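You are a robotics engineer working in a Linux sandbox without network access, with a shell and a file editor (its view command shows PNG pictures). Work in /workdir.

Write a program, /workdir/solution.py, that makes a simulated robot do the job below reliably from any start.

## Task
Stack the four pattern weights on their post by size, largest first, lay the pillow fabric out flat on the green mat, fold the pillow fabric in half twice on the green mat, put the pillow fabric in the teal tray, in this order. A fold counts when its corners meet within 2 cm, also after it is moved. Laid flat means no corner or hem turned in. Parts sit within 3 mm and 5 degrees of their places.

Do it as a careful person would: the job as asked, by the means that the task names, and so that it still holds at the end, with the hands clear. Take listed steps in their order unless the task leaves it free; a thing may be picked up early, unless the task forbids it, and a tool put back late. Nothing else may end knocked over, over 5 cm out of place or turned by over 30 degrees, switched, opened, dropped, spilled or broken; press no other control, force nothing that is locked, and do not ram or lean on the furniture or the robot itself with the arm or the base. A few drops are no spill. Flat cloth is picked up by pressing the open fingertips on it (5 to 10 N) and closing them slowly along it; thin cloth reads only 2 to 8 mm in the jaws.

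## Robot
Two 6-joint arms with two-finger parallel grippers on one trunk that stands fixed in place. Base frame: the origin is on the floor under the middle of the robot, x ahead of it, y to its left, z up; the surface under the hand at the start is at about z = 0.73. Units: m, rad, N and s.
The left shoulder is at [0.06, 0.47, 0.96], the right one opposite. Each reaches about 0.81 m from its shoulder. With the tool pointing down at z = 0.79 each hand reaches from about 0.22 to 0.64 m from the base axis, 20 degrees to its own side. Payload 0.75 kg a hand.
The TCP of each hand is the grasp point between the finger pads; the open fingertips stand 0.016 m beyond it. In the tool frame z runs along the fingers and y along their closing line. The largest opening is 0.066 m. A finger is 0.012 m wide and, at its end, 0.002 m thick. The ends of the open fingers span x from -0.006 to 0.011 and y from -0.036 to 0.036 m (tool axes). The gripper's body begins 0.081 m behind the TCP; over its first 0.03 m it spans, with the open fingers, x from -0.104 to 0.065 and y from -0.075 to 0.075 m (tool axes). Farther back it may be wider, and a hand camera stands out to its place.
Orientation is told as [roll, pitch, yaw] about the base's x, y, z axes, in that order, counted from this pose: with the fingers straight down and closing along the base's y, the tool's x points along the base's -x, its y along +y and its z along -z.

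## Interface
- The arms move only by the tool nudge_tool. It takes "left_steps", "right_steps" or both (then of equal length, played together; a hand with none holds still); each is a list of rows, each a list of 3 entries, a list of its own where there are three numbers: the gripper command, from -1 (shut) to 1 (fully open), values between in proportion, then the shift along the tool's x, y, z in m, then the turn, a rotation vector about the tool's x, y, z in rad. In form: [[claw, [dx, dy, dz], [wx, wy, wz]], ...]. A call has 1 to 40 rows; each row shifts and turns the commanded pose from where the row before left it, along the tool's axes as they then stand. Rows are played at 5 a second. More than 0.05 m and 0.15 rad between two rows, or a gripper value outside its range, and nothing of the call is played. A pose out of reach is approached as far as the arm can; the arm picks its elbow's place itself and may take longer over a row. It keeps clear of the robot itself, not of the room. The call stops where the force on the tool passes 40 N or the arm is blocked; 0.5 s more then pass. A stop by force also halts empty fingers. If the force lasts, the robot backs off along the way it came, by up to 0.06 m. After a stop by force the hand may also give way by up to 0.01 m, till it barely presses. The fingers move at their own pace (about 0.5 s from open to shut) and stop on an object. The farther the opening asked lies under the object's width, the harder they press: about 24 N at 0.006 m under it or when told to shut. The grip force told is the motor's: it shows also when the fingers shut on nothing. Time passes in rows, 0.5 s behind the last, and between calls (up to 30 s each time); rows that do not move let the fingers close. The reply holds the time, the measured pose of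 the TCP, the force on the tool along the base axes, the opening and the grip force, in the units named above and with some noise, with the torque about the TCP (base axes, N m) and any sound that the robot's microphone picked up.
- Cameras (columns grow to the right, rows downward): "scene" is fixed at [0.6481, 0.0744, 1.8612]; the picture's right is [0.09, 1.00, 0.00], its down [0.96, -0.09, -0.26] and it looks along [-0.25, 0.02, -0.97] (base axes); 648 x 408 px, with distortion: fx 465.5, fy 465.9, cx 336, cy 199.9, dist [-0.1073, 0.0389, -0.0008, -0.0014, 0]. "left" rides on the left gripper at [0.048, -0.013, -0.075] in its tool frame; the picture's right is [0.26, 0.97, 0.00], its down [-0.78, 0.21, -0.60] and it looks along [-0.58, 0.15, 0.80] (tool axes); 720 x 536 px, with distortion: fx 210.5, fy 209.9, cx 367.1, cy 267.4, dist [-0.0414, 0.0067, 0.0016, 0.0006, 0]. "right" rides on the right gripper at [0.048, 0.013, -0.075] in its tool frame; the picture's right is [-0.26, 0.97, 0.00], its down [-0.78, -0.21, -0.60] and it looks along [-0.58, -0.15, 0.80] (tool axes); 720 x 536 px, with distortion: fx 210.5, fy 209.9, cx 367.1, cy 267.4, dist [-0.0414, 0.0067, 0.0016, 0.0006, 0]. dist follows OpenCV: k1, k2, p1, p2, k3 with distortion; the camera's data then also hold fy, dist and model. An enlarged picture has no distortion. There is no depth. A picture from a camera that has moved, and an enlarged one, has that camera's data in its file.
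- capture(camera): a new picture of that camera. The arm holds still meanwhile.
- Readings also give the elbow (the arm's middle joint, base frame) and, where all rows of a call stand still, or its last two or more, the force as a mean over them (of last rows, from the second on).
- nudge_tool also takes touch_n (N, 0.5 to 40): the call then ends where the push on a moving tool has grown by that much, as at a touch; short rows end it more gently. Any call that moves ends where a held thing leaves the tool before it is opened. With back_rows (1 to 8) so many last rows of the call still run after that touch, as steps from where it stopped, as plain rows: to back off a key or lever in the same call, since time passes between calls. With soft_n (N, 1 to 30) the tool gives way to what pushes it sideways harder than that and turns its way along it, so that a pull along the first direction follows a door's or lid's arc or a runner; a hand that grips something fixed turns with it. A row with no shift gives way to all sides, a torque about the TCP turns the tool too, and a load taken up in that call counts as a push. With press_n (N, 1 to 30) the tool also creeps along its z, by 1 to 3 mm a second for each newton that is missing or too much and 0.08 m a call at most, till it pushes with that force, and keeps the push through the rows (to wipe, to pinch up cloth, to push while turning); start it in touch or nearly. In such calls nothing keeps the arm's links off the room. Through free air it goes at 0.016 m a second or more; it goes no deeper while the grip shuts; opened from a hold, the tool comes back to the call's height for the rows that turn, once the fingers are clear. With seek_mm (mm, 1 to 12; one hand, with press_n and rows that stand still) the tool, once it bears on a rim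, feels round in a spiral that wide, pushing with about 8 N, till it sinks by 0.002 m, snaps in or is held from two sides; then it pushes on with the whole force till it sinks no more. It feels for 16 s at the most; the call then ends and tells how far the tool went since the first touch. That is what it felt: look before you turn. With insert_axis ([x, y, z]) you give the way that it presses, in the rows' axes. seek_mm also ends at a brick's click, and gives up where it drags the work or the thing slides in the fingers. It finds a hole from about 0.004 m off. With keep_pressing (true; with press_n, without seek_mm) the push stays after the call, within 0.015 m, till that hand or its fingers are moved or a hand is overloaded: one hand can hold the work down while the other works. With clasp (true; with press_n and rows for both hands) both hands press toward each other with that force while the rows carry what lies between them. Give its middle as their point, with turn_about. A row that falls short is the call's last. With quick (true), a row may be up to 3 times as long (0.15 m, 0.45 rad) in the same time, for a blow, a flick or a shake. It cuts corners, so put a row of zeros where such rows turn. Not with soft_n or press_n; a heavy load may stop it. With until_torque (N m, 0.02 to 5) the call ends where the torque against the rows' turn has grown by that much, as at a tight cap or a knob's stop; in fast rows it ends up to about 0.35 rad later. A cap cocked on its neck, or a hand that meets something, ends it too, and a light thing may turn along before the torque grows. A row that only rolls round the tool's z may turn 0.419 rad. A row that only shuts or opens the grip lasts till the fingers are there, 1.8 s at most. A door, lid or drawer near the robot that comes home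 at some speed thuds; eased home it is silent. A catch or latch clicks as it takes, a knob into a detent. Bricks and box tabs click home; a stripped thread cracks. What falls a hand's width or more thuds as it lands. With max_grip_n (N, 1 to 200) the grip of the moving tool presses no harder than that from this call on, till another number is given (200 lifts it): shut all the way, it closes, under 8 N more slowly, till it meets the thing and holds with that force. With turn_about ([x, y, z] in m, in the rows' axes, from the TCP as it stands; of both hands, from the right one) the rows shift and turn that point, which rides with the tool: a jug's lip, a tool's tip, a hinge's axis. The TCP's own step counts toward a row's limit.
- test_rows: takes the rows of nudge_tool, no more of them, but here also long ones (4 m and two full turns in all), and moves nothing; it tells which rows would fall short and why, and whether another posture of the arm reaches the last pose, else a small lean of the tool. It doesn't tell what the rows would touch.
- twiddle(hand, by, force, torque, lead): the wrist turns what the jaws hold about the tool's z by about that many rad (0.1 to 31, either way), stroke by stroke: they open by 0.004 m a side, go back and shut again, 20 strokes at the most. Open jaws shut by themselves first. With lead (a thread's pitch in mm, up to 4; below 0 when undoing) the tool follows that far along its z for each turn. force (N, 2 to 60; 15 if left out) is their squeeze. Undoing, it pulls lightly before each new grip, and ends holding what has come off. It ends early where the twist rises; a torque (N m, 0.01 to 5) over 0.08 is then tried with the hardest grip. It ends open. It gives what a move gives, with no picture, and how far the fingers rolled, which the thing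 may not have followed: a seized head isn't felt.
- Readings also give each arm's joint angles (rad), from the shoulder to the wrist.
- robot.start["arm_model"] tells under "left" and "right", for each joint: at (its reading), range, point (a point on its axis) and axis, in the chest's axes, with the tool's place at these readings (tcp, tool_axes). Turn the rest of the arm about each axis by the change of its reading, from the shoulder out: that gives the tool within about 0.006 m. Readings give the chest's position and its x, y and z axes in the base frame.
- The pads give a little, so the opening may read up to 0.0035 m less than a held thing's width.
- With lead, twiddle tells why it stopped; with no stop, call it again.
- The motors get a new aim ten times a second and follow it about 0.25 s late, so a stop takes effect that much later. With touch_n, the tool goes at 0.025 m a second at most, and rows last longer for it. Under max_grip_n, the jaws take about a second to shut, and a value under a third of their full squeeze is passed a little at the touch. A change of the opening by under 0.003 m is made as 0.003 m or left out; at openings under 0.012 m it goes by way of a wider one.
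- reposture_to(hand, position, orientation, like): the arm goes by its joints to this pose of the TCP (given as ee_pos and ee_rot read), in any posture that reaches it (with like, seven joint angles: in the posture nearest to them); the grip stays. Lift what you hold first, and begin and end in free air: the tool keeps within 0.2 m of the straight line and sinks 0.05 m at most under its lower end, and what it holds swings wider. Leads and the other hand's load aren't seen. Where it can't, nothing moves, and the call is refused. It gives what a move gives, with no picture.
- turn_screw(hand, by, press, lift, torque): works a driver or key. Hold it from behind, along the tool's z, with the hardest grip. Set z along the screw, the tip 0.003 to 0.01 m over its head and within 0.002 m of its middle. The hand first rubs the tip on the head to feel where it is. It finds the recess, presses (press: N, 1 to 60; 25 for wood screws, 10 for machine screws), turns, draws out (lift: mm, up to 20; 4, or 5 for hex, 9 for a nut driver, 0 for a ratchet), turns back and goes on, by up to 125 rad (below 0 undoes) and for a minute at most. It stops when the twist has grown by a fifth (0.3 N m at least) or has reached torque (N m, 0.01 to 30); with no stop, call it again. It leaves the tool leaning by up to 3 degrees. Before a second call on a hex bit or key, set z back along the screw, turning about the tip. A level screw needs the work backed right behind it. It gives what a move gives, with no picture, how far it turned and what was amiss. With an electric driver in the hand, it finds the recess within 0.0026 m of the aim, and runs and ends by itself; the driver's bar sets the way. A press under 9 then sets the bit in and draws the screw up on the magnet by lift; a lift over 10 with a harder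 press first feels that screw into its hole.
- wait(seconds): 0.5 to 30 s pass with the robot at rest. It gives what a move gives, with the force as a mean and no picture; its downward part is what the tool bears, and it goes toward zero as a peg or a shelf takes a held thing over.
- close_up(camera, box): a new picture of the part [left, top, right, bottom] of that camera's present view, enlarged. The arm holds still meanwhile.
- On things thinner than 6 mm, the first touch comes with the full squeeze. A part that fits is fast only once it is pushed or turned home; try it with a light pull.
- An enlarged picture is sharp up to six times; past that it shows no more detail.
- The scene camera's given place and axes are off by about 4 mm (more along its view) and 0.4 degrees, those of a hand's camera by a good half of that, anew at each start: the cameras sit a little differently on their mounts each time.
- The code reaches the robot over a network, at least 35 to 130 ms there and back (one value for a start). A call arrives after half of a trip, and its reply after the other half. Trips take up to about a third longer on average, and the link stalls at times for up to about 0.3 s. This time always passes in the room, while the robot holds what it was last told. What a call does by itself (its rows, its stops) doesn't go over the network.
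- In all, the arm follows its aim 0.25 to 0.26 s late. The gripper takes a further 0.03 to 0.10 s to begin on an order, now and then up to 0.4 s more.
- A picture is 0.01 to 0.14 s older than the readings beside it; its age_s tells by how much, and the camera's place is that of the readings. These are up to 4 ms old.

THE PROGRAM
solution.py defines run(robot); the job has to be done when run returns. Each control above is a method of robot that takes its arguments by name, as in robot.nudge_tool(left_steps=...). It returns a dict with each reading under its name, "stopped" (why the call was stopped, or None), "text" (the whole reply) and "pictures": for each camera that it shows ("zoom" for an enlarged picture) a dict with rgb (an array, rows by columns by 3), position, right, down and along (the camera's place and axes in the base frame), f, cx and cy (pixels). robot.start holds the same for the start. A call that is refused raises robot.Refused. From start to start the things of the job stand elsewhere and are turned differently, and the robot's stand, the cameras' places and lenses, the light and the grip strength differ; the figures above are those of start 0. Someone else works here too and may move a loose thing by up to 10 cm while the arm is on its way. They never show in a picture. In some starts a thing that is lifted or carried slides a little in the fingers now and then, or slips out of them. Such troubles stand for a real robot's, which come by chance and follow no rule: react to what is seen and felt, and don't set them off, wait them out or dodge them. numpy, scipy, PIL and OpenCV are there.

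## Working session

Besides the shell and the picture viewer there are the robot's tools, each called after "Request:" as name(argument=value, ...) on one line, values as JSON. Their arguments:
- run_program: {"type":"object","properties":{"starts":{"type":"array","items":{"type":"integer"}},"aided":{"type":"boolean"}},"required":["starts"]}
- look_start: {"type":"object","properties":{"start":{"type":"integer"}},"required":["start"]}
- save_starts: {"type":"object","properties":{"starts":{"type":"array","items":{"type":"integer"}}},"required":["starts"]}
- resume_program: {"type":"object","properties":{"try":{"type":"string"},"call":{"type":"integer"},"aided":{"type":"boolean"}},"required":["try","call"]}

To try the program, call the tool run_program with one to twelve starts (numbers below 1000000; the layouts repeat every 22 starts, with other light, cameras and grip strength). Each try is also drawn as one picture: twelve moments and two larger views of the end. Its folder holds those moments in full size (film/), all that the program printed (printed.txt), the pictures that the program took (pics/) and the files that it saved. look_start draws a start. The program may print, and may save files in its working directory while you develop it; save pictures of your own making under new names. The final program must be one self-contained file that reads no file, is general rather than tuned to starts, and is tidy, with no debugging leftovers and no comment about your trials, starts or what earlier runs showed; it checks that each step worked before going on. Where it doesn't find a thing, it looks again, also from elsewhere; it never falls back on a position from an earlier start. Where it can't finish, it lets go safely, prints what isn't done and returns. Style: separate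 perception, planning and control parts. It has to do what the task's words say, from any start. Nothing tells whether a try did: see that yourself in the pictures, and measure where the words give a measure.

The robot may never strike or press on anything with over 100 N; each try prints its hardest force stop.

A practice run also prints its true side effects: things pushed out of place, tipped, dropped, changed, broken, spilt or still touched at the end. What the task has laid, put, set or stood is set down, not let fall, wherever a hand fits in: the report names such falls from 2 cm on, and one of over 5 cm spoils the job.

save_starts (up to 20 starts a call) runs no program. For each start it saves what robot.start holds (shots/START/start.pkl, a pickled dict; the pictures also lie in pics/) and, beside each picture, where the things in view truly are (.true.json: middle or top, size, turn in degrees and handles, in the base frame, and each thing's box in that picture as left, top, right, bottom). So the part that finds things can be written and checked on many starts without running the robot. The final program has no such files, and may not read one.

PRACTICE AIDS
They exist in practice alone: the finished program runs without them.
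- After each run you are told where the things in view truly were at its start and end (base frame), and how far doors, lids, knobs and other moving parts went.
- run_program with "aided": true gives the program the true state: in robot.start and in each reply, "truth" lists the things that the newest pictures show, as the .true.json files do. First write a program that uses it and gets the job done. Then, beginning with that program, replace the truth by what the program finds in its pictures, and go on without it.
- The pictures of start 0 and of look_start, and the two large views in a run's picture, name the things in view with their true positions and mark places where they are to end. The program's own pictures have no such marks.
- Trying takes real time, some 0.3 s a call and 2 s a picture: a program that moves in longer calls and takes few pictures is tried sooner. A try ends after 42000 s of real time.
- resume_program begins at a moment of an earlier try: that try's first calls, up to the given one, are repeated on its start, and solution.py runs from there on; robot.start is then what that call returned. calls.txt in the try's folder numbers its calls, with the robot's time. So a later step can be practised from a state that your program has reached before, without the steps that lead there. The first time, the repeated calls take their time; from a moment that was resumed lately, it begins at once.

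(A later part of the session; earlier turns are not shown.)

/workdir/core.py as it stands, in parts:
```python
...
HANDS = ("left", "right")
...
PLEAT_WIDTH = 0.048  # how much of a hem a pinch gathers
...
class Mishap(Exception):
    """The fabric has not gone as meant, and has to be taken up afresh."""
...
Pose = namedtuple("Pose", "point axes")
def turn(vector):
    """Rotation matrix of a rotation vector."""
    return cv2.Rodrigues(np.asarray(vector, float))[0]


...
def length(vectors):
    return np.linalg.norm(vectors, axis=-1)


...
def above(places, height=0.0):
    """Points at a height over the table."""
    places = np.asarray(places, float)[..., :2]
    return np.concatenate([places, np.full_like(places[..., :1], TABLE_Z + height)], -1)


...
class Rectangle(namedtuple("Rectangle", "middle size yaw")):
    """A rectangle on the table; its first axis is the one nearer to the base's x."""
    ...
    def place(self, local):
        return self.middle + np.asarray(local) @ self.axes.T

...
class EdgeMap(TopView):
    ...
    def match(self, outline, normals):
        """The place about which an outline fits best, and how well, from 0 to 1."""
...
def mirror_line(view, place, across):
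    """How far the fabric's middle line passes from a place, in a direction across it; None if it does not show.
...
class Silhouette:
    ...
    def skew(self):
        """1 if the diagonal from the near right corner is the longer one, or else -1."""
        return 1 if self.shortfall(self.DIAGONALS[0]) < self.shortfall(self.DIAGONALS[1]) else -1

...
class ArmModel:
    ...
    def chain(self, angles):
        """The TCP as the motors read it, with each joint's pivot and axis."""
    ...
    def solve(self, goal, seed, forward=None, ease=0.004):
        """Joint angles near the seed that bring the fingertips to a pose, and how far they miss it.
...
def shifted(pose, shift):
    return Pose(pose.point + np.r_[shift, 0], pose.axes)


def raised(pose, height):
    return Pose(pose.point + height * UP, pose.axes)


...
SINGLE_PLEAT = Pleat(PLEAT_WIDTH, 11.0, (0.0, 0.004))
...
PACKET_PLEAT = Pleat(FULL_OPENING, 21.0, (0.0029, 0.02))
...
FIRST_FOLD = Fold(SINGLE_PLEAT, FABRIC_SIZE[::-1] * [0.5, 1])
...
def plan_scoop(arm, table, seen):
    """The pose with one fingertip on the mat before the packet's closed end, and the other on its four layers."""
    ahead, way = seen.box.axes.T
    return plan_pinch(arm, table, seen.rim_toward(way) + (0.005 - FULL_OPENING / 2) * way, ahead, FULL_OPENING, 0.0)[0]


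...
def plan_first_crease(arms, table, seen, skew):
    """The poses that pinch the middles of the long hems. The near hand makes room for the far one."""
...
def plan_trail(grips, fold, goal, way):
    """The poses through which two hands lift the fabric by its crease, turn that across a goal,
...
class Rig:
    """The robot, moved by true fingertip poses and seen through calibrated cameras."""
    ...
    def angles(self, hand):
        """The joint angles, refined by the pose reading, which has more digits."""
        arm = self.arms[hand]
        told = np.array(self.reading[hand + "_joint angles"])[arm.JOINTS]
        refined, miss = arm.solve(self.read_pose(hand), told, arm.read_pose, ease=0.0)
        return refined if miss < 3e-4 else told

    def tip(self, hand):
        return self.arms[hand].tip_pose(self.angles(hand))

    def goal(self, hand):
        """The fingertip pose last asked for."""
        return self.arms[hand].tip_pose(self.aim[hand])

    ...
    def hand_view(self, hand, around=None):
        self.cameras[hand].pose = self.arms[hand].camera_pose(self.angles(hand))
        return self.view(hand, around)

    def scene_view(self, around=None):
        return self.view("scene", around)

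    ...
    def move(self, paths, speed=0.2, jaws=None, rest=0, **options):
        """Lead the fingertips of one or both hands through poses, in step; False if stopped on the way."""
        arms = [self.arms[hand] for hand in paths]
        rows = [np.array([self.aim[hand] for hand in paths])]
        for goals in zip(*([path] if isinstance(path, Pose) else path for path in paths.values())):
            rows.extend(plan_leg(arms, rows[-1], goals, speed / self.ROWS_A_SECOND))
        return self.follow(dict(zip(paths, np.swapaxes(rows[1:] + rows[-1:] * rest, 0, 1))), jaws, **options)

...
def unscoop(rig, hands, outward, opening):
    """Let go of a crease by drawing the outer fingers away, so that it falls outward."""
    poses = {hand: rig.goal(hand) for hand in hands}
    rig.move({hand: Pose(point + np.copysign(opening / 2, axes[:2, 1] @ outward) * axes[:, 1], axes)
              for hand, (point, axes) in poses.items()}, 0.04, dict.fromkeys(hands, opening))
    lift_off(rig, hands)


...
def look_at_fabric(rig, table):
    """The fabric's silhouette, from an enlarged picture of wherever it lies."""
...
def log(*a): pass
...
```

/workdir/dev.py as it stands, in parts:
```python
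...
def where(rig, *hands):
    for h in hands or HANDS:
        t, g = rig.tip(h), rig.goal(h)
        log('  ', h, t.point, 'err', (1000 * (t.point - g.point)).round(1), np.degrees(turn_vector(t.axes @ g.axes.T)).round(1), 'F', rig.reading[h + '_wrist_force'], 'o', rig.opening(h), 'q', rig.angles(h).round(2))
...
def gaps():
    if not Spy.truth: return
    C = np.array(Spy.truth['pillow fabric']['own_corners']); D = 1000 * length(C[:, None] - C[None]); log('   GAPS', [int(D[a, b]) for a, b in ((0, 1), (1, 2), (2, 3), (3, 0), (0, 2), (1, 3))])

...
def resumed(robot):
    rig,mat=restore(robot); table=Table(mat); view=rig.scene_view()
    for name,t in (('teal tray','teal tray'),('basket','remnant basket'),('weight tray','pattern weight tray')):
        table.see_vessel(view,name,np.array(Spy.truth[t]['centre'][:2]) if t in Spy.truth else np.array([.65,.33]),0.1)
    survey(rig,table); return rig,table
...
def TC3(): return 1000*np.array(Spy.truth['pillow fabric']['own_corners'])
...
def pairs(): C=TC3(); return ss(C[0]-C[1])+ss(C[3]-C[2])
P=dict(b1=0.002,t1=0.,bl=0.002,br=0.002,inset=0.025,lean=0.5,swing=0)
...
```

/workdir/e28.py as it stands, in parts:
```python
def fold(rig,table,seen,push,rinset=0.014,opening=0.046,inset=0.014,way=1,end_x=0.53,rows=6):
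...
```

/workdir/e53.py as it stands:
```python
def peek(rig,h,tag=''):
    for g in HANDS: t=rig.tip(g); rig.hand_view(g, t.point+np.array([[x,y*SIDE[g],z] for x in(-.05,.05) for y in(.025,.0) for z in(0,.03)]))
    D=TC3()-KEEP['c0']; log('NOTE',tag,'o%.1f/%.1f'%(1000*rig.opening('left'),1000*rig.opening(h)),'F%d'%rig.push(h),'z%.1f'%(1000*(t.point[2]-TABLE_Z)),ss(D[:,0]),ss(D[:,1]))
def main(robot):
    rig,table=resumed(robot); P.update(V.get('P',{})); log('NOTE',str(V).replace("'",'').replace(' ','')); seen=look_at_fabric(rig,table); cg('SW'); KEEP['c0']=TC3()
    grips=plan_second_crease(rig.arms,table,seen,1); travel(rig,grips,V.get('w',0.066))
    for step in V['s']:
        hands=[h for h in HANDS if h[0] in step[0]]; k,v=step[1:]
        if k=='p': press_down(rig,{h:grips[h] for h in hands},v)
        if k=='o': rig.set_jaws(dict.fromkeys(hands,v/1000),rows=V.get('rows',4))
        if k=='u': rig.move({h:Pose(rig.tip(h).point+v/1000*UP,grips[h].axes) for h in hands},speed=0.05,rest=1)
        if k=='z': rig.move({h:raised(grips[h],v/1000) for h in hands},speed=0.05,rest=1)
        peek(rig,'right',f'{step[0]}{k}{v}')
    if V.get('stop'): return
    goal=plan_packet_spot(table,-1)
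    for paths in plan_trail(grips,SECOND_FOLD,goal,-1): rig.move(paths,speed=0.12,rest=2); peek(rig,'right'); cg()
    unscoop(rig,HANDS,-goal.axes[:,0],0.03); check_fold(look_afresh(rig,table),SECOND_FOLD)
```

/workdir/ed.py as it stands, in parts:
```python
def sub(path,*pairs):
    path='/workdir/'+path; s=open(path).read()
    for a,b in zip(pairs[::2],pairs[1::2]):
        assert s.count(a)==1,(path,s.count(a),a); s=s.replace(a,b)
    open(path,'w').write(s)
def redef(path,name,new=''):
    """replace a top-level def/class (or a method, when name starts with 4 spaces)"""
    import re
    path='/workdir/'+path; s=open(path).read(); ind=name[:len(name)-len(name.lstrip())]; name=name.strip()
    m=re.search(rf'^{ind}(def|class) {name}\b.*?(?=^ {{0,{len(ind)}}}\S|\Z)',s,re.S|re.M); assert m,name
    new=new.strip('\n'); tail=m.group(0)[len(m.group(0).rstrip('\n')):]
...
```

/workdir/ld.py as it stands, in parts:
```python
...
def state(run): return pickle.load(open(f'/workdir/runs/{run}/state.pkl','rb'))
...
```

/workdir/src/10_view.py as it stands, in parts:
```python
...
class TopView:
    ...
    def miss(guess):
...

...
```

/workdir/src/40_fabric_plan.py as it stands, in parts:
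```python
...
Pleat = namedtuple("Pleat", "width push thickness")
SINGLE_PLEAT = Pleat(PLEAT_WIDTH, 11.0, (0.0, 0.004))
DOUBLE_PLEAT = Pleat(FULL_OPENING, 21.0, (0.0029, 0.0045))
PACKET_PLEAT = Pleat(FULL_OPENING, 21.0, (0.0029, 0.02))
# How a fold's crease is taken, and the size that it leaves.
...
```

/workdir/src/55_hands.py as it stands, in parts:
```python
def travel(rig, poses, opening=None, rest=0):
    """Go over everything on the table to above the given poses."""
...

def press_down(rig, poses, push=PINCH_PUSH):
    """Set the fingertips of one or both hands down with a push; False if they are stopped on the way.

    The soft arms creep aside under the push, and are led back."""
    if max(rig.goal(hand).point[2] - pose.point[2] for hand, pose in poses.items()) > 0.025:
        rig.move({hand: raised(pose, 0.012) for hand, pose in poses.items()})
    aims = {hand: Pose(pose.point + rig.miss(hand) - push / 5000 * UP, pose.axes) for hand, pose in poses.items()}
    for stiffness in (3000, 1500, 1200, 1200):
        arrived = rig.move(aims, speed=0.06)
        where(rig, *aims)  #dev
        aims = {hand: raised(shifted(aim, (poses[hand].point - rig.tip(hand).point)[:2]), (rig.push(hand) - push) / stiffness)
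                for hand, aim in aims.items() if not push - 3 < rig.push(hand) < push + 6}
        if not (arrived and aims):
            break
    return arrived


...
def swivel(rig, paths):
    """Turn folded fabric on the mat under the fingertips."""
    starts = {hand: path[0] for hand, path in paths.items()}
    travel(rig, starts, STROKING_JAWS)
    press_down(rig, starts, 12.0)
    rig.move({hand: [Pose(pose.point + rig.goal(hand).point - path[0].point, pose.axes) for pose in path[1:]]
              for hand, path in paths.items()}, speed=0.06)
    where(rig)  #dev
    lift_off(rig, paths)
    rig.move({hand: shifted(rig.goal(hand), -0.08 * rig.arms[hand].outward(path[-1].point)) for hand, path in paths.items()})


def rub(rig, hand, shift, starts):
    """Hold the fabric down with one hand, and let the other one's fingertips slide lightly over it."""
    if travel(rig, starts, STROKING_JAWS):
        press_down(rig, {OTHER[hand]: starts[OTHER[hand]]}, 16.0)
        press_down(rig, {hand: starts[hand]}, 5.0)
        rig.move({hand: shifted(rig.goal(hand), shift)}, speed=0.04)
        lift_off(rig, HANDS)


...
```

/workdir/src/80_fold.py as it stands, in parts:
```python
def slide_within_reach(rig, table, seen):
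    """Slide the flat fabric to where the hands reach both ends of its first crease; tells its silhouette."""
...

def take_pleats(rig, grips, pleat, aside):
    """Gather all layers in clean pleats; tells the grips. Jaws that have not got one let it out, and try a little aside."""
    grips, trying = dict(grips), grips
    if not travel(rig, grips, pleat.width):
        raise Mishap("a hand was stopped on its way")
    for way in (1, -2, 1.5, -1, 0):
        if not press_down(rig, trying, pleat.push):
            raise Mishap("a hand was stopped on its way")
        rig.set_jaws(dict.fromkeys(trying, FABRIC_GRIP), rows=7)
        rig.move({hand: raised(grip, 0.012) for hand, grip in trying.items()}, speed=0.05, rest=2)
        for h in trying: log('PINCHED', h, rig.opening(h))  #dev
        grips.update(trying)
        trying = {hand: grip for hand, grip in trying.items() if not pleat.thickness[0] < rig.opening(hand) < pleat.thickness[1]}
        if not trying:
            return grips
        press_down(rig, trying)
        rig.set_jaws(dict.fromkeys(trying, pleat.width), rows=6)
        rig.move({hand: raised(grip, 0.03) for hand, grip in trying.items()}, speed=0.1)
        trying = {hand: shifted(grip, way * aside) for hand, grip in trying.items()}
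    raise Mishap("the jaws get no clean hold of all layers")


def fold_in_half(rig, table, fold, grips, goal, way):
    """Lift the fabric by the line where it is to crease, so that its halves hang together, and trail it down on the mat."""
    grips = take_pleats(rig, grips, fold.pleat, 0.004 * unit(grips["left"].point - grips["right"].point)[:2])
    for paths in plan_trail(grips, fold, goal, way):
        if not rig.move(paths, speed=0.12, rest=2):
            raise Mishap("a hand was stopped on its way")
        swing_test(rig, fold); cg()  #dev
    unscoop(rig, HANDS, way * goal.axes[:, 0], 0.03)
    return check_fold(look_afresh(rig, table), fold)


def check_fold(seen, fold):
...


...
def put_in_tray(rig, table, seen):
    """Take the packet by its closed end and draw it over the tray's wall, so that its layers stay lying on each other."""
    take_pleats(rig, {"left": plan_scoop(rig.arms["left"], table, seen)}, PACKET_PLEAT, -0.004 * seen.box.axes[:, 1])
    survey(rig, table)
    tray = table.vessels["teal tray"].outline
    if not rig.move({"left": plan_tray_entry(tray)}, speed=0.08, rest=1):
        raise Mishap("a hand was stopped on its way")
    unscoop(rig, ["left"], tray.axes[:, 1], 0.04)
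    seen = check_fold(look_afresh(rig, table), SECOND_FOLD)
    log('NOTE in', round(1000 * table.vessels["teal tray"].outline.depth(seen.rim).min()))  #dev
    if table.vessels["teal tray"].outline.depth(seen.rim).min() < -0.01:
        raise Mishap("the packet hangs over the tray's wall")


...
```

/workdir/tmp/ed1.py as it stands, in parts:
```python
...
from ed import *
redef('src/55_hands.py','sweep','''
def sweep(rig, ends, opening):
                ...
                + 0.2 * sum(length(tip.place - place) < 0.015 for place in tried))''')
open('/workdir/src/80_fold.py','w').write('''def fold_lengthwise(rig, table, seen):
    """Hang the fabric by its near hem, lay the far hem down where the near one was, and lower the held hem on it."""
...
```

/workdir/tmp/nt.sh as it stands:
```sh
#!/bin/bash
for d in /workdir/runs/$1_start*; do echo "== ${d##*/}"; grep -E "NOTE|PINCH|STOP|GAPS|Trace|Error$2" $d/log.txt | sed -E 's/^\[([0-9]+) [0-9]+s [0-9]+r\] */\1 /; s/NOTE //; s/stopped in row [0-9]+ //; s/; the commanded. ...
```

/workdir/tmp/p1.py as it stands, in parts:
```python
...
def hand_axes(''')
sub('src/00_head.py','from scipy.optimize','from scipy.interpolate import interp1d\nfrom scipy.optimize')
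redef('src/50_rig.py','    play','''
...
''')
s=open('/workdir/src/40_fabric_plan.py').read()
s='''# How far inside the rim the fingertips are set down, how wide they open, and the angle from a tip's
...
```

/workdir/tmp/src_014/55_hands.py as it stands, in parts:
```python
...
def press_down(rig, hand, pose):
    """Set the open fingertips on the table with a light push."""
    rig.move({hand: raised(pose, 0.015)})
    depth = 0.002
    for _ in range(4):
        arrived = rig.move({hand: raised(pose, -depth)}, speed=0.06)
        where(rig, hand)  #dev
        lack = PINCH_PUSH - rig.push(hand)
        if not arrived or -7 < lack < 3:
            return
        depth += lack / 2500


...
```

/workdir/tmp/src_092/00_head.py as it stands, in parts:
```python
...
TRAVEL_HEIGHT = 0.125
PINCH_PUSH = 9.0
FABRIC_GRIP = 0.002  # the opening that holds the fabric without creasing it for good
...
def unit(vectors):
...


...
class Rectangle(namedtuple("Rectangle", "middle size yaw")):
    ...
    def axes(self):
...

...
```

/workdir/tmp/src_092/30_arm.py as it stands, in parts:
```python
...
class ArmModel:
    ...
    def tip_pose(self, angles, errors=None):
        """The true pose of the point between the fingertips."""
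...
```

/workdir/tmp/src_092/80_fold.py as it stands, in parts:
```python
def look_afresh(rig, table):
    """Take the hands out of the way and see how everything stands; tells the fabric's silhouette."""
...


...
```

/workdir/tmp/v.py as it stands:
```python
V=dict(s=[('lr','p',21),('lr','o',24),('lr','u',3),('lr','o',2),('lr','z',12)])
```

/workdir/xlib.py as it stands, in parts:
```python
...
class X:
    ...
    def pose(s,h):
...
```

View /workdir/tmp/a.png

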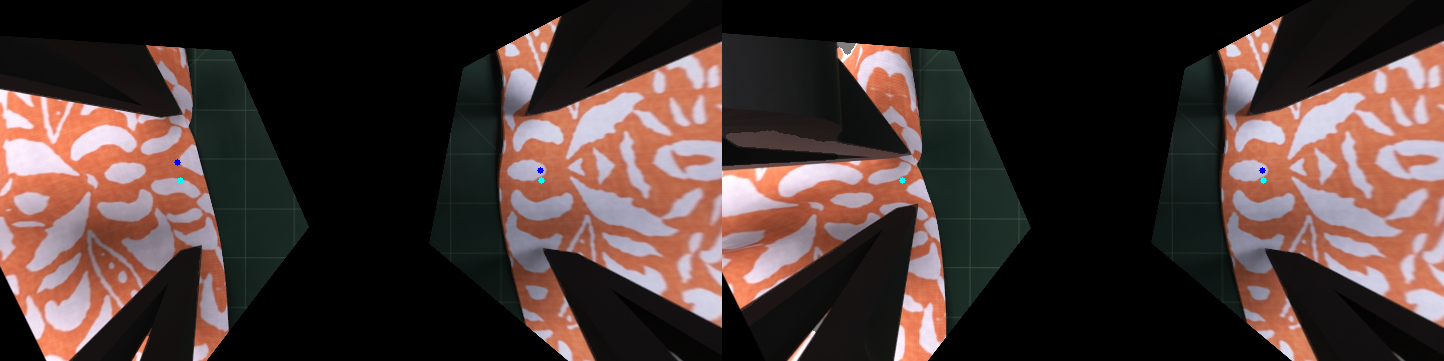

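```bash
cd /workdir && sed -n 1,129p src/30_arm.py; cat tmp/kfit.py | head -30
```

```text
# ======================================================================== planning

class ArmModel:
    """One arm's kinematics, both as its motors read and as it truly stands."""

    JOINTS = [0, 1, 3, 4, 5, 6]
    LEAST_ELBOW_BEND = 0.45
    # Expected size of each error: joint zeros, sag per lever, base shift and turn, camera shift and turn.
    ERROR_SIZES = np.repeat([0.015, 0.05, 0.02, 0.01, 0.015, 0.002, 0.003], [3, 3, 6, 3, 3, 3, 3])

    def __init__(self, told, chest):
        self.zero = np.array(told["at"])[self.JOINTS]
        self.limits = np.array(told["range"])[self.JOINTS].T + [[0.025], [-0.025]]
        self.limits[0, 2] = self.LEAST_ELBOW_BEND
        self.pivots = chest.point + np.array(told["point"])[self.JOINTS] @ chest.axes.T
        self.spindles = unit(np.array(told["axis"])[self.JOINTS] @ chest.axes.T)
        self.tool = Pose(chest.point + chest.axes @ told["tcp"],
                         turn(turn_vector(chest.axes @ np.array(told["tool_axes"]).T)))
        self.shoulder = self.pivots[1]
        self.hand_length = length(self.tool.point - self.pivots[4]) + FINGERTIP[2]
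        self.errors = np.zeros(len(self.ERROR_SIZES))
        self.mount = None
        self.sightings = []

    def chain(self, angles):
        """The TCP as the motors read it, with each joint's pivot and axis."""
        axes, shift, pivots, spindles = np.eye(3), np.zeros(3), [], []
        for pivot, spindle, angle in zip(self.pivots, self.spindles, angles - self.zero):
            pivots.append(axes @ pivot + shift)
            spindles.append(axes @ spindle)
            axes = axes @ turn(spindle * angle)
            shift = pivots[-1] - axes @ pivot
        return Pose(axes @ self.tool.point + shift, axes @ self.tool.axes), np.array(pivots), np.array(spindles)

    def read_pose(self, angles):
        return self.chain(angles)[0]

    def tip_pose(self, angles, errors=None):
        """The true pose of the point between the fingertips."""
        errors = self.errors if errors is None else errors
        tool, pivots, spindles = self.chain(angles)
        arms = (tool.point + pivots[4]) / 2 - pivots
        levers = spindles[:, 1] * arms[:, 0] - spindles[:, 0] * arms[:, 1]
        tool = self.read_pose(angles + errors[:6] + errors[6:12] * levers)
        base = turn(errors[15:18])
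        tip = tool.point + tool.axes @ FINGERTIP
        return Pose(self.shoulder + errors[12:15] + base @ (tip - self.shoulder), base @ tool.axes)

    def camera_pose(self, angles, errors=None):
        errors = self.errors if errors is None else errors
        tip = self.tip_pose(angles, errors)
        return Pose(tip.point + tip.axes @ (self.mount.point + errors[18:21]),
                    tip.axes @ turn(errors[21:]) @ self.mount.axes)

    def calibrate(self, angles, camera):
        """Add one true pose of the hand's camera, and fit the errors to all poses so far."""
        self.sightings.append((angles, camera))

        def misfit(scaled):
            parts = [scaled]
            for posture, seen in self.sightings:
                model = self.camera_pose(posture, scaled * self.ERROR_SIZES)
                miss = np.r_[(model.point - seen.point) / 3e-4, turn_vector(model.axes @ seen.axes.T) / 1e-3]
                parts.append(miss / (1 + miss @ miss / 25) ** 0.25)
            return np.concatenate(parts)

        fit = least_squares(misfit, self.errors / self.ERROR_SIZES, method="lm", ftol=1e-4)
        self.errors = fit.x * self.ERROR_SIZES

    def solve(self, goal, seed, forward=None, ease=0.004):
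        """Joint angles near the seed that bring the fingertips to a pose, and how far they miss it.

        The ease trades a little of the hand's lean for a quiet forearm where the wrist is straight."""
        forward = forward or self.tip_pose
        angles = np.array(seed, float)
        weights = np.repeat([1.0, 0.1], 3)
        roll = ease * np.eye(6)[3]
        for _ in range(40):
            pose = forward(angles)
            miss = weights * np.r_[goal.point - pose.point, turn_vector(goal.axes @ pose.axes.T)]
            _, pivots, spindles = self.chain(angles)
            slopes = np.vstack([weights[:, None] * np.c_[np.cross(spindles, pose.point - pivots), spindles].T, roll])
            for _ in range(2):
                step = np.linalg.solve(slopes.T @ slopes + 1e-5 * np.eye(6), slopes.T @ np.r_[miss, -roll @ angles])
                slopes[:, np.where(step > 0, angles >= self.limits[1], angles <= self.limits[0])] = 0
            moved = np.clip(angles + step * min(1, 0.4 / max(np.abs(step).max(), 1e-9)), *self.limits)
            if np.abs(moved - angles).max() < 1e-4:
                break
            angles = moved
        return angles, float(length(miss))

    def overreach(self, point, axes):
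        """By how much the wrist would have to go beyond its reach."""
        lowest = self.limits[1, 1] - 0.025
        stretched = [(lowest, bend) for bend in np.linspace(1.7, 0.7, 6)] + [(lowest - k / 6, 0.7) for k in range(1, 8)]
        tips = [self.tip_pose(np.array([bearing(self.outward(point)), lift, bend, 0, 0.5, 0])) for lift, bend in stretched]
        farthest = np.array([tip.point - self.hand_length * tip.axes[:, 2] for tip in tips]) - self.shoulder
        wrist = point - self.hand_length * axes[..., 2] - self.shoulder
        return length(wrist[..., :2]) - np.interp(wrist[..., 2], farthest[:, 2], length(farthest[:, :2]))

    def within(self, place, radius):
        """A place, drawn in toward the shoulder if it lies farther out than a radius."""
        return self.shoulder[:2] + self.outward(place) * min(radius, length(place[:2] - self.shoulder[:2]))

    def outward(self, place):
        return unit(np.asarray(place)[:2] - self.shoulder[:2])


def plan_leg(arms, angles, goals, stride):
    """Rows of joint angles that lead arms straight to their goals, in step.

    The rows lie closer together where the big joints would turn too fast to keep up with each other."""
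    legs = [(arm.tip_pose(start), goal) for arm, start, goal in zip(arms, angles, goals)]
    count = max(max(length(end.point - begin.point) / stride, length(turn_vector(begin.axes.T @ end.axes)) / 0.125, 1)
                for begin, end in legs)
    rows = [angles]
    for share in np.linspace(0, 1, int(count + 1.95))[1:]:
        rows.append([arm.solve(blend(*leg, share), seed)[0] for arm, leg, seed in zip(arms, legs, rows[-1])])
    clock = np.r_[0, np.cumsum(np.maximum(np.abs(np.diff(rows, axis=0))[..., :3].max((1, 2)) / 0.14, 1))]
    return interp1d(clock, rows, axis=0)(np.linspace(0, clock[-1], int(clock[-1] + 1.8))[1:])


def hand_axes(facing, lean=0.0, toward=None):
    """Tool axes for a hand that points down, its camera looking along `facing` and its jaws across
    that; the fingers then lean by an angle toward `toward` (by default, the way that it faces)."""
    toward = facing if toward is None else toward
    return turn(-lean * np.r_[leftward(unit(toward)), 0]) @ turn(bearing(facing) * UP) @ TOOL_DOWN


exec(open('/workdir/tmp/mock.py').read())
import glob
rows=[]
for run in ['039_start8','040_start8','038_start8','037_start8','031_start4','031_start7']:
    d=pickle.load(open(f'/workdir/runs/{run}/state.pkl','rb')); st=d['start']
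    for p in st['pictures'].values(): p['rgb']=np.zeros(p['rgb'],np.uint8)
    class R: start=st; Refused=Exception
    rig=Rig(R)
    for n,s in d['states'].items():
        s=pickle.loads(s); rig.reading=s['reading']
        for h,arm in rig.arms.items():
            if h in s['adrift']: continue
            q=rig.angles(h); qc=arm.solve(Pose(*s['command'][h]),q,arm.read_pose,ease=0.)[0]
            t,piv,sp=arm.chain(q); J=np.c_[np.cross(sp,t.point-piv),sp]; W=np.r_[rig.reading[h+'_wrist_force'],rig.reading[h+'_wrist_torque']]
            if np.abs(qc-q).max()<0.15 and abs(q[4])>0.5: rows.append(np.r_[q-qc,J@W,t.point[2]-.73,W[2]])
R_=np.array(rows); print(len(R_))
for name,m in (('all',R_[:,12]>0),('press',(R_[:,12]<0.04)&(R_[:,13]>6))):
  print(name,m.sum())
  for j in range(6):
    k,b=np.polyfit(R_[m,j],R_[m,6+j],1); print(j,'K',k.round(1),'b',b.round(2),'res',np.std(R_[m,6+j]-k*R_[m,j]-b).round(3),'range',np.percentile(R_[m,j],[2,50,98]))
```

```bash
cd /workdir && sed -i "s/for run in \[.*\]:/for run in ['093_start%d'%i for i in (0,2,3,8,11)]:/" tmp/kfit.py && python3 tmp/kfit.py 2>&1 | tail -16; grep -E "^\[[0-9]+ .*\]    (left|right) " runs/095_start7/log.txt | cut -c1-170
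```

```text
5356
all 5356
0 K 39.2 b 0.06 res 0.337 range [-0.0095 -0.0007  0.0107]
1 K 68.8 b -1.21 res 1.67 range [-0.0071  0.0108  0.0396]
2 K 96.6 b -0.86 res 1.218 range [-0.0153  0.0058  0.0306]
3 K 15.3 b 0.01 res 0.175 range [-0.0082 -0.0002  0.0102]
4 K 1.8 b -0.06 res 0.912 range [-0.0133  0.0004  0.0148]
5 K 1.7 b 0.0 res 0.032 range [-0.0118 -0.0011  0.0106]
press 367
0 K 59.0 b -0.01 res 0.363 range [-0.0138 -0.0008  0.0211]
1 K 160.4 b -5.09 res 2.462 range [-0.0252 -0.0017  0.016 ]
2 K 175.6 b -2.14 res 1.47 range [-0.0257 -0.0025  0.0165]
3 K 73.4 b 0.08 res 0.297 range [-0.0068  0.0001  0.0153]
4 K 43.9 b -0.16 res 1.071 range [-0.0093  0.0031  0.0158]
5 K 5.0 b 0.0 res 0.04 range [-0.0122  0.0012  0.03  ]
[176 253s 16r]    left [0.4385 0.1185 0.732 ] err [2.8 1.8 0.9] [0.3 0.2 0.2] F [-3.5, 3.5, 7.1] o 0.0659 q [ 0.71  0.8   1.39  0.2   0.79 -0.85]
[176 253s 16r]    right [ 0.4672 -0.0591  0.7352] err [ 0.5 -0.4  0.6] [-0.3 -0.1 -0.1] F [-6.8, -4.5, 5.6] o 0.0655 q [ 0.63  0.94  1.2   0.55  0.86 -1.44]
[177 254s 22r]    left [0.4399 0.1161 0.7317] err [ 5.  -1.2  5.3] [-0.5 -0.4  0.2] F [1.7, -0.3, 14.7] o 0.0659 q [ 0.71  0.8   1.4   0.21  0.77 -0.86]
[177 254s 22r]    right [ 0.4681 -0.059   0.7351] err [4.3 2.8 5.6] [ 0.4 -0.1 -0.7] F [5.7, 4.5, 9.4] o 0.0655 q [ 0.62  0.93  1.21  0.56  0.85 -1.44]
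[178 255s 27r]    left [0.44   0.1161 0.7318] err [ 7.4 -4.1  9.6] [-0.9 -0.7  0.3] F [2.5, -1.0, 17.2] o 0.0659 q [ 0.7   0.8   1.41  0.21  0.76 -0.86]
[178 255s 27r]    right [ 0.4681 -0.0601  0.7352] err [ 8.2  4.9 13.5] [ 1.3 -0.4 -2.1] F [7.0, 5.4, 14.0] o 0.0652 q [ 0.62  0.92  1.25  0.59  0.81 -1.46]
[179 256s 33r]    left [0.4399 0.1166 0.7322] err [ 9.6 -6.6 13.2] [-1.3 -1.1  0.7] F [3.2, -2.3, 13.8] o 0.0659 q [ 0.7   0.79  1.42  0.21  0.74 -0.85]
[179 256s 33r]    right [ 0.4683 -0.0605  0.7355] err [12.2  6.7 19.5] [ 1.8 -0.7 -2.7] F [6.1, 4.9, 18.3] o 0.0652 q [ 0.62  0.91  1.27  0.61  0.8  -1.46]
```

```bash
cd /workdir && cat > tmp/kfit2.py <<'EOF'
exec(open('/workdir/tmp/mock.py').read())
for run in ['093_start%d'%i for i in (0,2,3,8,11)]:
    d=pickle.load(open(f'/workdir/runs/{run}/state.pkl','rb')); st=d['start']; rows=[]
    for p in st['pictures'].values(): p['rgb']=np.zeros(p['rgb'],np.uint8)
    class R: start=st; Refused=Exception
    rig=Rig(R); last={}
    for n,s in d['states'].items():
        s=pickle.loads(s); rig.reading=s['reading']
        for h,arm in rig.arms.items():
            q=rig.angles(h); qc=arm.solve(Pose(*s['command'][h]),q,arm.read_pose,ease=0.)[0]
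            t,piv,sp=arm.chain(q); J=np.c_[np.cross(sp,t.point-piv),sp]; W=np.r_[rig.reading[h+'_wrist_force'],rig.reading[h+'_wrist_torque']]
            cur=(t.point,q-qc,J@W,W[2],s['jaws'][h],q)
            if h in last and length(last[h][0]-t.point)<0.004 and t.point[2]<0.76 and abs(W[2]-last[h][3])>3 and last[h][4]==cur[4] and q[4]>0.4 and not s['reading'].get('stopped'):
                rows.append(np.r_[cur[1]-last[h][1],cur[2]-last[h][2],W[2]-last[h][3],t.point[2]])
            last[h]=cur
    A=np.array(rows); print(run,len(A))
    for j in range(6):
        x,y=A[:,j],A[:,6+j]; print('  ',j,'K %.0f %.0f'%(x@y/(x@x),y@y/(x@y)),'sd %.4f %.2f'%(x.std(),y.std()),end=' |')
    print()
EOF
python3 tmp/kfit2.py
```

```text
093_start0 27
   0 K 53 819 sd 0.0032 0.64 |   1 K 102 860 sd 0.0133 2.74 |   2 K 190 294 sd 0.0121 2.70 |   3 K 26 153 sd 0.0041 0.26 |   4 K 37 2041 sd 0.0068 1.78 |   5 K 7 12 sd 0.0055 0.05 |
093_start2 52
   0 K 80 366 sd 0.0035 0.54 |   1 K 146 514 sd 0.0131 2.40 |   2 K 200 266 sd 0.0125 2.43 |   3 K 57 107 sd 0.0049 0.37 |   4 K 71 1150 sd 0.0052 1.45 |   5 K 4 19 sd 0.0072 0.06 |
093_start3 8
   0 K 101 147 sd 0.0035 0.46 |   1 K 209 281 sd 0.0155 3.39 |   2 K 300 370 sd 0.0064 2.19 |   3 K -7 -112 sd 0.0039 0.10 |   4 K 109 164 sd 0.0062 0.99 |   5 K 0 205 sd 0.0055 0.05 |
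093_start8 16
   0 K 82 308 sd 0.0036 0.55 |   1 K 177 343 sd 0.0113 1.64 |   2 K 221 258 sd 0.0110 2.31 |   3 K 40 128 sd 0.0037 0.31 |   4 K 52 1408 sd 0.0051 1.38 |   5 K 8 13 sd 0.0055 0.05 |
093_start11 17
   0 K 20 717 sd 0.0040 0.48 |   1 K 125 532 sd 0.0142 1.38 |   2 K 208 237 sd 0.0128 2.57 |   3 K 76 109 sd 0.0036 0.31 |   4 K 82 1431 sd 0.0050 1.68 |   5 K 5 19 sd 0.0058 0.05 |
```

```bash
cd /workdir && python3 - <<'EOF'
import re,glob,numpy as np
R=[]
for f in glob.glob('runs/093_start*/log.txt'):
    for l in open(f):
        m=re.match(r'\[.*?\]    (left|right) \[(.*?)\] err \[(.*?)\] \[(.*?)\] F \[(.*?)\] o (\S+)',l)
        if m:
            p=np.array(m[2].split(),float); e=np.array(m[3].split(),float); F=np.array(m[5].split(','),float)
            if p[2]<0.74:
                o=p[:2]-[0.06,0.47*(1 if m[1]=='left' else -1)]; r=np.hypot(*o); R.append([r,e[2],e[:2]@o/r,F[2],F[:2]@o/r,p[2]])
R=np.array(R); print(len(R))
for lo,hi in ((0.3,0.45),(0.45,0.55),(0.55,0.62),(0.62,0.75)):
    for a,b in ((-1,1.5),(1.5,3),(3,6),(6,10),(10,15),(15,30)):
        m=(R[:,0]>lo)&(R[:,0]<hi)&(R[:,1]>a)&(R[:,1]<b)
        if m.sum()>2: print(lo,hi,m.sum(),'ez %.1f er %.1f Fz %.1f+-%.1f Fr %.1f z %.1f+-%.1f'%(R[m,1].mean(),R[m,2].mean(),R[m,3].mean(),R[m,3].std(),R[m,4].mean(),1000*R[m,5].mean()-730,1000*R[m,5].std()))
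EOF
```

```text
1362
0.3 0.45 337 ez 0.6 er 1.7 Fz 4.0+-3.6 Fr 0.9 z 2.0+-2.3
0.3 0.45 150 ez 2.1 er 2.8 Fz 5.2+-4.3 Fr 1.2 z 1.6+-1.0
0.3 0.45 29 ez 3.6 er 4.5 Fz 7.1+-4.5 Fr 0.4 z 1.8+-1.4
0.3 0.45 4 ez 6.9 er 7.2 Fz 15.0+-8.1 Fr 2.4 z 1.4+-0.6
0.45 0.55 65 ez 0.4 er 1.4 Fz 5.0+-2.5 Fr -1.3 z 2.4+-1.2
0.45 0.55 33 ez 2.2 er 2.6 Fz 7.2+-2.8 Fr 0.5 z 2.8+-1.2
0.45 0.55 40 ez 4.3 er 4.3 Fz 8.3+-3.6 Fr 2.5 z 2.8+-1.0
0.45 0.55 29 ez 7.8 er 6.6 Fz 12.7+-3.7 Fr 3.8 z 2.6+-0.9
0.45 0.55 16 ez 12.1 er 9.3 Fz 14.0+-2.4 Fr 5.2 z 2.5+-0.8
0.45 0.55 15 ez 17.7 er 13.0 Fz 21.6+-4.5 Fr 4.4 z 2.3+-0.4
0.55 0.62 54 ez 0.1 er 0.6 Fz 4.6+-2.1 Fr -0.4 z 3.3+-1.5
0.55 0.62 27 ez 2.3 er 1.7 Fz 5.9+-1.9 Fr 1.7 z 3.4+-1.2
0.55 0.62 49 ez 4.3 er 2.6 Fz 7.2+-3.1 Fr 1.6 z 3.4+-1.6
0.55 0.62 53 ez 7.2 er 4.5 Fz 9.6+-3.1 Fr 2.5 z 3.4+-1.1
0.55 0.62 19 ez 12.2 er 8.4 Fz 14.2+-2.9 Fr 3.6 z 4.3+-1.0
0.55 0.62 19 ez 17.4 er 11.5 Fz 16.0+-3.2 Fr 5.6 z 4.2+-1.5
0.62 0.75 50 ez 0.2 er 0.6 Fz 4.5+-1.9 Fr 1.4 z 4.0+-0.7
0.62 0.75 15 ez 2.3 er 1.8 Fz 4.8+-2.3 Fr 5.0 z 4.4+-1.1
0.62 0.75 41 ez 4.6 er 3.1 Fz 6.6+-2.0 Fr 4.4 z 4.4+-0.9
0.62 0.75 35 ez 7.6 er 4.6 Fz 8.2+-2.1 Fr 1.3 z 4.0+-0.8
0.62 0.75 11 ez 11.7 er 6.3 Fz 9.6+-1.9 Fr 6.9 z 4.3+-1.0
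0.62 0.75 7 ez 16.8 er 8.4 Fz 11.8+-2.0 Fr 7.3 z 3.9+-0.9
```

```bash
cd /workdir && cp -r src tmp/src_095 && python3 - <<'EOF'
from ed import *
sub('src/30_arm.py','''    LEAST_ELBOW_BEND = 0.45
''','''    LEAST_ELBOW_BEND = 0.45
    STIFFNESS = np.array([400.0, 400.0, 400.0, 100.0, 100.0, 10.0])  # N m / rad
''','''    def overreach(self''','''    def pressing(self, pose, seed, push):
        """The pose to aim at, so that the soft joints press the fingertips straight down where they stand."""
        angles = self.solve(pose, seed)[0]
        _, pivots, spindles = self.chain(angles)
        return self.tip_pose(angles - push * np.cross(spindles, pose.point - pivots)[:, 2] / self.STIFFNESS)

    def overreach(self''')
redef('src/55_hands.py','press_down','''def press_down(rig, poses, push=PINCH_PUSH):
    """Set the fingertips of one or both hands down with a push; False if they are stopped on the way."""
    if max(rig.goal(hand).point[2] - pose.point[2] for hand, pose in poses.items()) > 0.025:
        rig.move({hand: raised(pose, 0.012) for hand, pose in poses.items()})
    touches = {hand: shifted(pose, rig.miss(hand)[:2]) for hand, pose in poses.items()}
    for _ in range(4):
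        aims = {hand: [touch, rig.arms[hand].pressing(touch, rig.aim[hand], push)] for hand, touch in touches.items()}
        if not rig.move({hand: path[rig.goal(hand).point[2] < path[0].point[2]:] for hand, path in aims.items()}, speed=0.06):
            return False
        where(rig, *aims)  #dev
        errors = {hand: rig.tip(hand).point[2] - touch.point[2] for hand, touch in touches.items()}
        touches = {hand: raised(touches[hand], error) for hand, error in errors.items() if abs(error) > 0.0015}
        if not touches:
            break
    return True
''')
sub('src/55_hands.py',"rig.move({hand: path[rig.goal(hand).point[2] < path[0].point[2]:] for hand, path in aims.items()}, speed=0.06)","rig.move(aims, speed=0.06)",
"aims = {hand: [touch, rig.arms[hand].pressing(touch, rig.aim[hand], push)] for hand, touch in touches.items()}","aims = {hand: [touch, rig.arms[hand].pressing(touch, rig.aim[hand], push)][bool(again):] for hand, touch in touches.items()}",
"    for _ in range(4):\n        aims","    for again in range(4):\n        aims",
"starts, 12.0)","starts, 7.0)","16.0)","11.0)","starts[hand]}, 5.0)","starts[hand]}, 1.5)")
sub('src/00_head.py','PINCH_PUSH = 9.0','PINCH_PUSH = 4.5')
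sub('src/40_fabric_plan.py','PLEAT_WIDTH, 11.0','PLEAT_WIDTH, 7.0','FULL_OPENING, 21.0, (0.0029, 0.0045)','FULL_OPENING, 14.0, (0.0029, 0.0045)','FULL_OPENING, 21.0, (0.0029, 0.02)','FULL_OPENING, 14.0, (0.0029, 0.02)')
sub('src/80_fold.py','def take_pleats(','''def centre_on_crease(rig, grips):
    """Look from just above the grips, and tell them as shifted onto the fabric's middle line."""
    rig.move({hand: raised(grip, 0.02) for hand, grip in grips.items()}, rest=1)
    centred = {}
    for hand, grip in grips.items():
        across = unit(grip.axes[:2, 1])
        centred[hand] = shifted(grip, across * (mirror_line(rig.hand_view(hand), grip.point, across) or 0.0))
    return centred


def take_pleats(''')
sub('e53.py',"travel(rig,grips,V.get('w',0.066))","travel(rig,grips,V.get('w',0.066)); grips=centre_on_crease(rig,grips); grips={h:shifted(g,[V.get('b'+h[0],0)/1000,0]) for h,g in grips.items()}; rig.move({h:raised(g,0.012) for h,g in grips.items()},speed=0.05)",
"        peek(rig,'right',f'{step[0]}{k}{v}')","        peek(rig,'right',f'{step[0]}{k}{v}')\n        if k=='p': [mirror_line(rig.hand_view(h),rig.tip(h).point,np.array([1.,0])) for h in hands]")
EOF
./v.sh e53.py "dict(w=0.05,rows=5,s=[('lr','p',12),('lr','o',36),('lr','o',20),('lr','o',2),('lr','z',12)])" 069_start7:169
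```

```text
(no output)
```

Request:
resume_program(try="069_start7", call=169, aided=true)

```text
start 7: the program ran to its end; ended at 285 s after 43 calls; force stops 0; side effects: none; picture: runs/096_start7/film.png
truly, at the start (base frame, m): weight post middle [0.573, -0.366, 0.772], turned 131.0 degrees; large pattern weight middle [0.403, -0.447, 0.744], turned -94.0 degrees; medium pattern weight middle [0.324, -0.37, 0.744], turned 111.0 degrees; small pattern weight middle [0.325, -0.443, 0.744], turned 1.0 degrees; tiny pattern weight middle [0.408, -0.371, 0.744], turned -94.0 degrees; pillow fabric middle [0.65, 0.318, 0.753], its own corners [[0.746, 0.395, 0.745], [0.574, 0.422, 0.739], [0.54, 0.251, 0.739], [0.741, 0.222, 0.747]], 27% lying open; green mat top [0.475, -0.025, 0.73], turned 90.0 degrees; fabric tray top [0.394, 0.366, 0.734], turned -94.0 degrees; pattern weight tray middle [0.358, -0.414, 0.736], turned -94.0 degrees; teal tray middle [0.394, 0.366, 0.75], turned -94.0 degrees; remnant basket middle [0.65, 0.315, 0.76], turned -100.0 degrees
truly, at the end (base frame, m): weight post middle [0.573, -0.366, 0.772], turned 131.0 degrees; large pattern weight middle [0.403, -0.447, 0.744], turned -94.0 degrees; medium pattern weight middle [0.324, -0.37, 0.744], turned 111.0 degrees; small pattern weight middle [0.325, -0.443, 0.744], turned 1.0 degrees; tiny pattern weight middle [0.408, -0.371, 0.744], turned -94.0 degrees; pillow fabric middle [0.401, 0.042, 0.741], its own corners [[0.552, 0.022, 0.736], [0.464, -0.09, 0.731], [0.46, -0.073, 0.731], [0.448, 0.069, 0.731]], 31% lying open; green mat top [0.475, -0.025, 0.73], turned 90.0 degrees; fabric tray top [0.394, 0.366, 0.734], turned -94.0 degrees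; pattern weight tray middle [0.358, -0.414, 0.736], turned -94.0 degrees; teal tray middle [0.394, 0.366, 0.75], turned -94.0 degrees
Traceback (most recent call last):
  File "solution.py", line 2125, in run
    try: main(spy)
         ~~~~^^^^^
  File "solution.py", line 2218, in main
    unscoop(rig,HANDS,-goal.axes[:,0],0.03); check_fold(look_afresh(rig,table),SECOND_FOLD)
                                             ~~~~~~~~~~^^^^^^^^^^^^^^^^^^^^^^^^^^^^^^^^^^^^
  File "solution.py", line 2002, in check_fold
    raise Mishap("the fabric's corners do not meet")
<run_path>.Mishap: the fabric's corners do not meet
```

```bash
cd /workdir; tmp/nt.sh 096 '| err ' | tr '|' '\n'; R=0.2 python3 tmp/hv.py 096 6 7:176-225
```

```text
== 096_start7
171 {w:0.05,rows:5,s:[(lr,p,12),(lr,o,36),(lr,o,20),(lr,o,2),(lr,z,12)]}
173 SW[14,-1,-1][16,3,0]
176 axis 0.71 -7 0.0
177 axis 0.88 8 -0.08
179 left [0.4323 0.1173 0.7314] err [ 5.8 -4.6  9.7] [-0.8 -0.8  0.3] F [1.1, -0.7, 14.7] o 0.0502 q [ 0.72  0.79  1.41  0.2   0.78 -0.84]
179 right [ 0.4604 -0.0594  0.7349] err [ 5.5  7.6 14.8] [ 1.4 -0.9 -0.2] F [1.6, 0.6, 19.5] o 0.0503 q [ 0.63  0.92  1.24  0.56  0.85 -1.46]
180 right [ 0.4598 -0.0599  0.735 ] err [ 4.9  7.1 12.8] [ 1.1 -0.9 -0. ] F [1.4, 1.6, 11.2] o 0.0503 q [ 0.63  0.92  1.24  0.56  0.85 -1.45]
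182 lrp12 o50.3/50.3 F11 z5.0 [3,3,5,4] [7,6,-2,-2]
183 axis 0.5 25 0.16
184 axis 0.85 1 0.12
187 lro36 o35.0/35.3 F11 z4.9 [-4,-5,13,13] [3,4,-3,-2]
188 STOP (left hand): LT
191 lro20 o18.8/18.8 F7 z5.4 [-14,-14,22,21] [0,2,-2,-1]
192 STOP (right hand): LT
195 lro2 o3.6/2.5 F7 z5.1 [-13,-14,19,16] [9,10,2,4]
198 lrz12 o3.4/2.5 F-4 z9.6 [-16,-18,12,9] [1,1,5,7]
201  o3.4/2.5 F-1 z158.6 [-111,-52,238,208] [17,-22,17,152]
201 [145,[-19,-7,1],[26,-45,16],[4,-43,13],[-10,95,1]]
206  o3.4/2.5 F-1 z5.5 [-85,-159,148,127] [84,-24,29,169]
206 [159,[70,36,3],[-18,-70,1],[-23,-54,1],[-28,88,1]]
212 FOLD[159,[71,40,6],[-17,-72,1],[-21,-55,1],[-33,87,1]]
212 size 91.0 34.0 1.232
212 Traceback (most recent call last):
```

View /workdir/tmp/a.png

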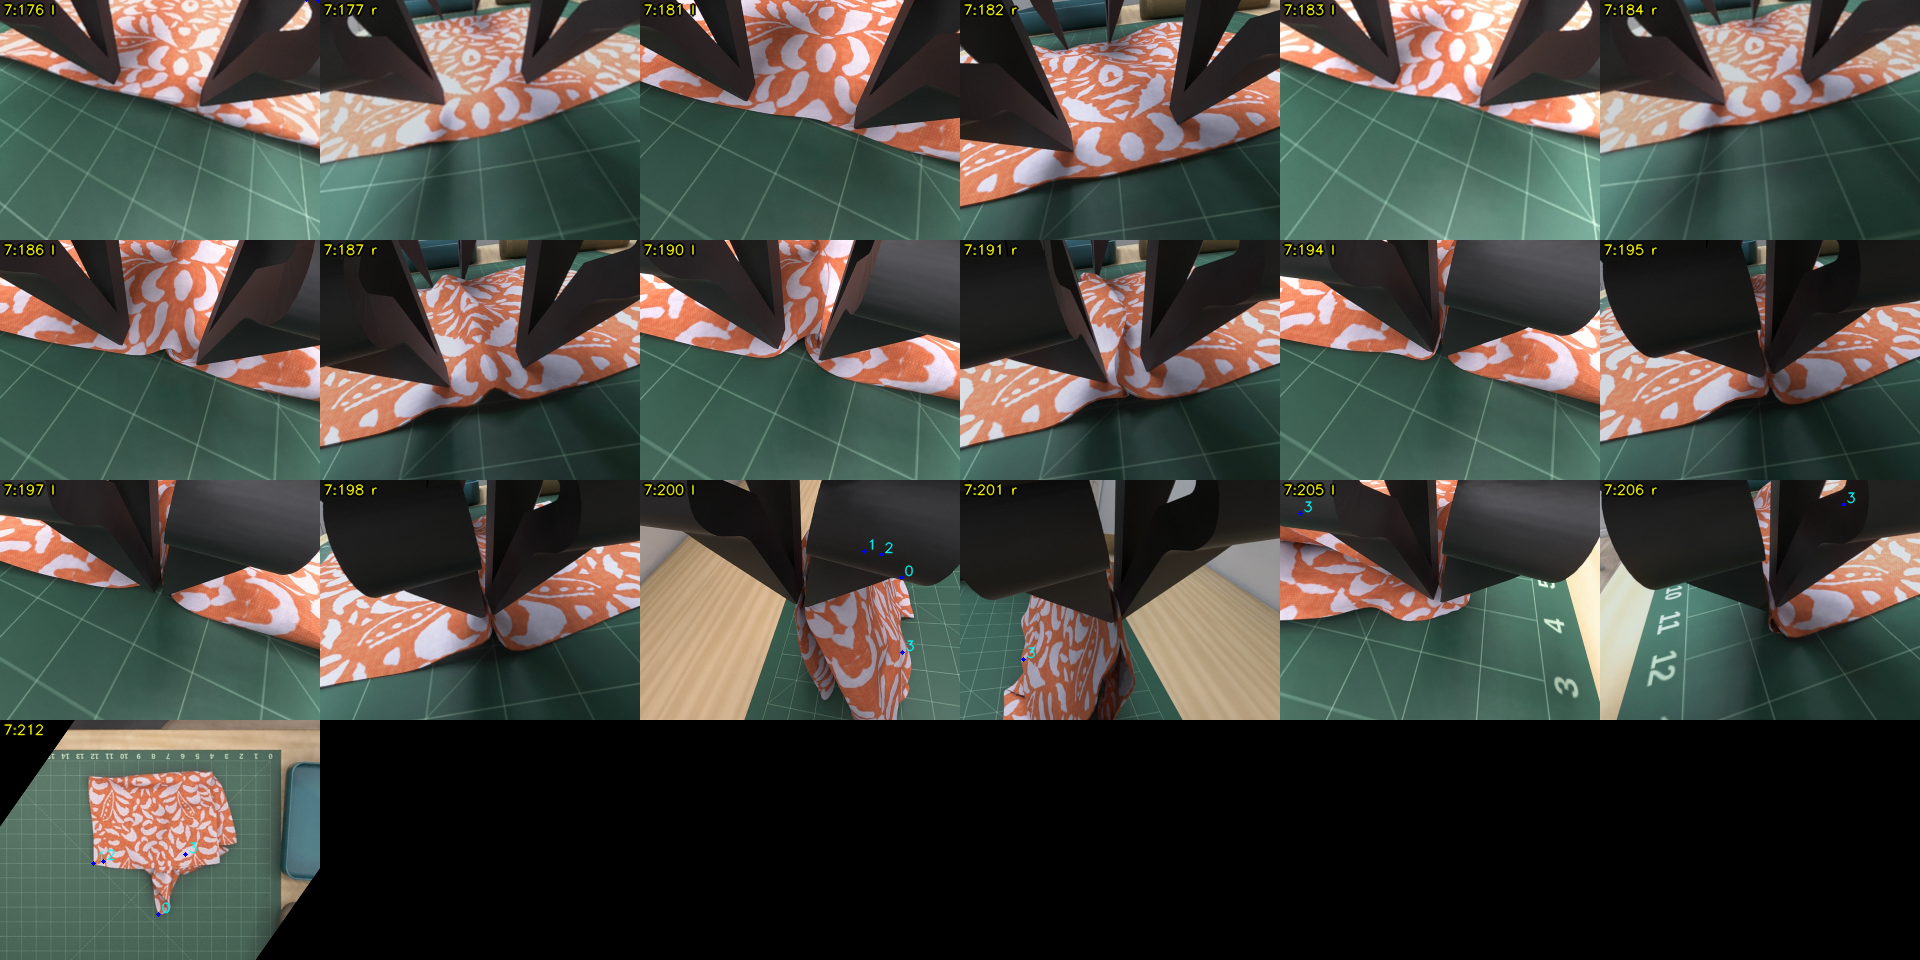

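```bash
cd /workdir && python3 - <<'EOF'
from ed import *
sub('src/80_fold.py','''    grips, trying = dict(grips), grips
    if not travel(rig, grips, pleat.width):
        raise Mishap("a hand was stopped on its way")
''','''    grips, trying = dict(grips), grips
''','''    grips = take_pleats(rig, grips, fold.pleat, 0.004''','''    if not travel(rig, grips, fold.pleat.width):
        raise Mishap("a hand was stopped on its way")
    grips = take_pleats(rig, centre_on_crease(rig, grips), fold.pleat, 0.004''',
'''    take_pleats(rig, {"left": plan_scoop(rig.arms["left"], table, seen)}, PACKET''','''    grips = {"left": plan_scoop(rig.arms["left"], table, seen)}
    travel(rig, grips, PACKET_PLEAT.width)
    take_pleats(rig, grips, PACKET''')
EOF
cat > e54.py <<'EOF'
def look(rig,tag): rig.scene_view(above(np.array([[.45,0],[.46,.01]]))); log('NOTE',tag,pairs(),'z%d'%(TC3()[:,2].min()-730))
def main(robot):
    rig,table=resumed(robot); P.update(V.get('P',{})); log('NOTE',str(V).replace("'",'').replace(' ','')); seen=look_at_fabric(rig,table); skew=seen.skew(); gaps()
    seen=slide_within_reach(rig,table,seen); goal=Rectangle(table.mat.place((-0.165, 0.0)) * [1, 0.5], None, 0.0)
    grips=plan_first_crease(rig.arms,table,seen,skew); travel(rig,grips,PLEAT_WIDTH); grips=take_pleats(rig,centre_on_crease(rig,grips),SINGLE_PLEAT,np.zeros(2))
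    up,down=plan_trail(grips,FIRST_FOLD,goal,-1); rig.move(up,speed=0.12,rest=2); look(rig,'up')
    g={h:rig.goal(h) for h in HANDS}; m=(g['left'].point+g['right'].point)/2
    def at(a,s=1,z=0.04):
        R=turn(np.array([a,0,0.])); return {h:Pose(m+[-0.06,0,z]+s*R@(p.point-m),R@p.axes) for h,p in g.items()}
    for a,s in V['scan']: rig.move(at(a,s),speed=0.1,rest=6); look(rig,f'a{a} s{s}')
    rig.move(down,speed=0.12,rest=2); look(rig,'down')
    unscoop(rig,HANDS,-goal.axes[:,0],0.03); check_fold(look_afresh(rig,table),FIRST_FOLD)
EOF
./v.sh e54.py "dict(scan=[(0,1),(0.15,1),(0.3,1),(0,1),(-0.15,1),(-0.3,1),(0,1),(0,1.03),(0,0.95),(0,1)])" 069_start7:134
```

```text
(no output)
```

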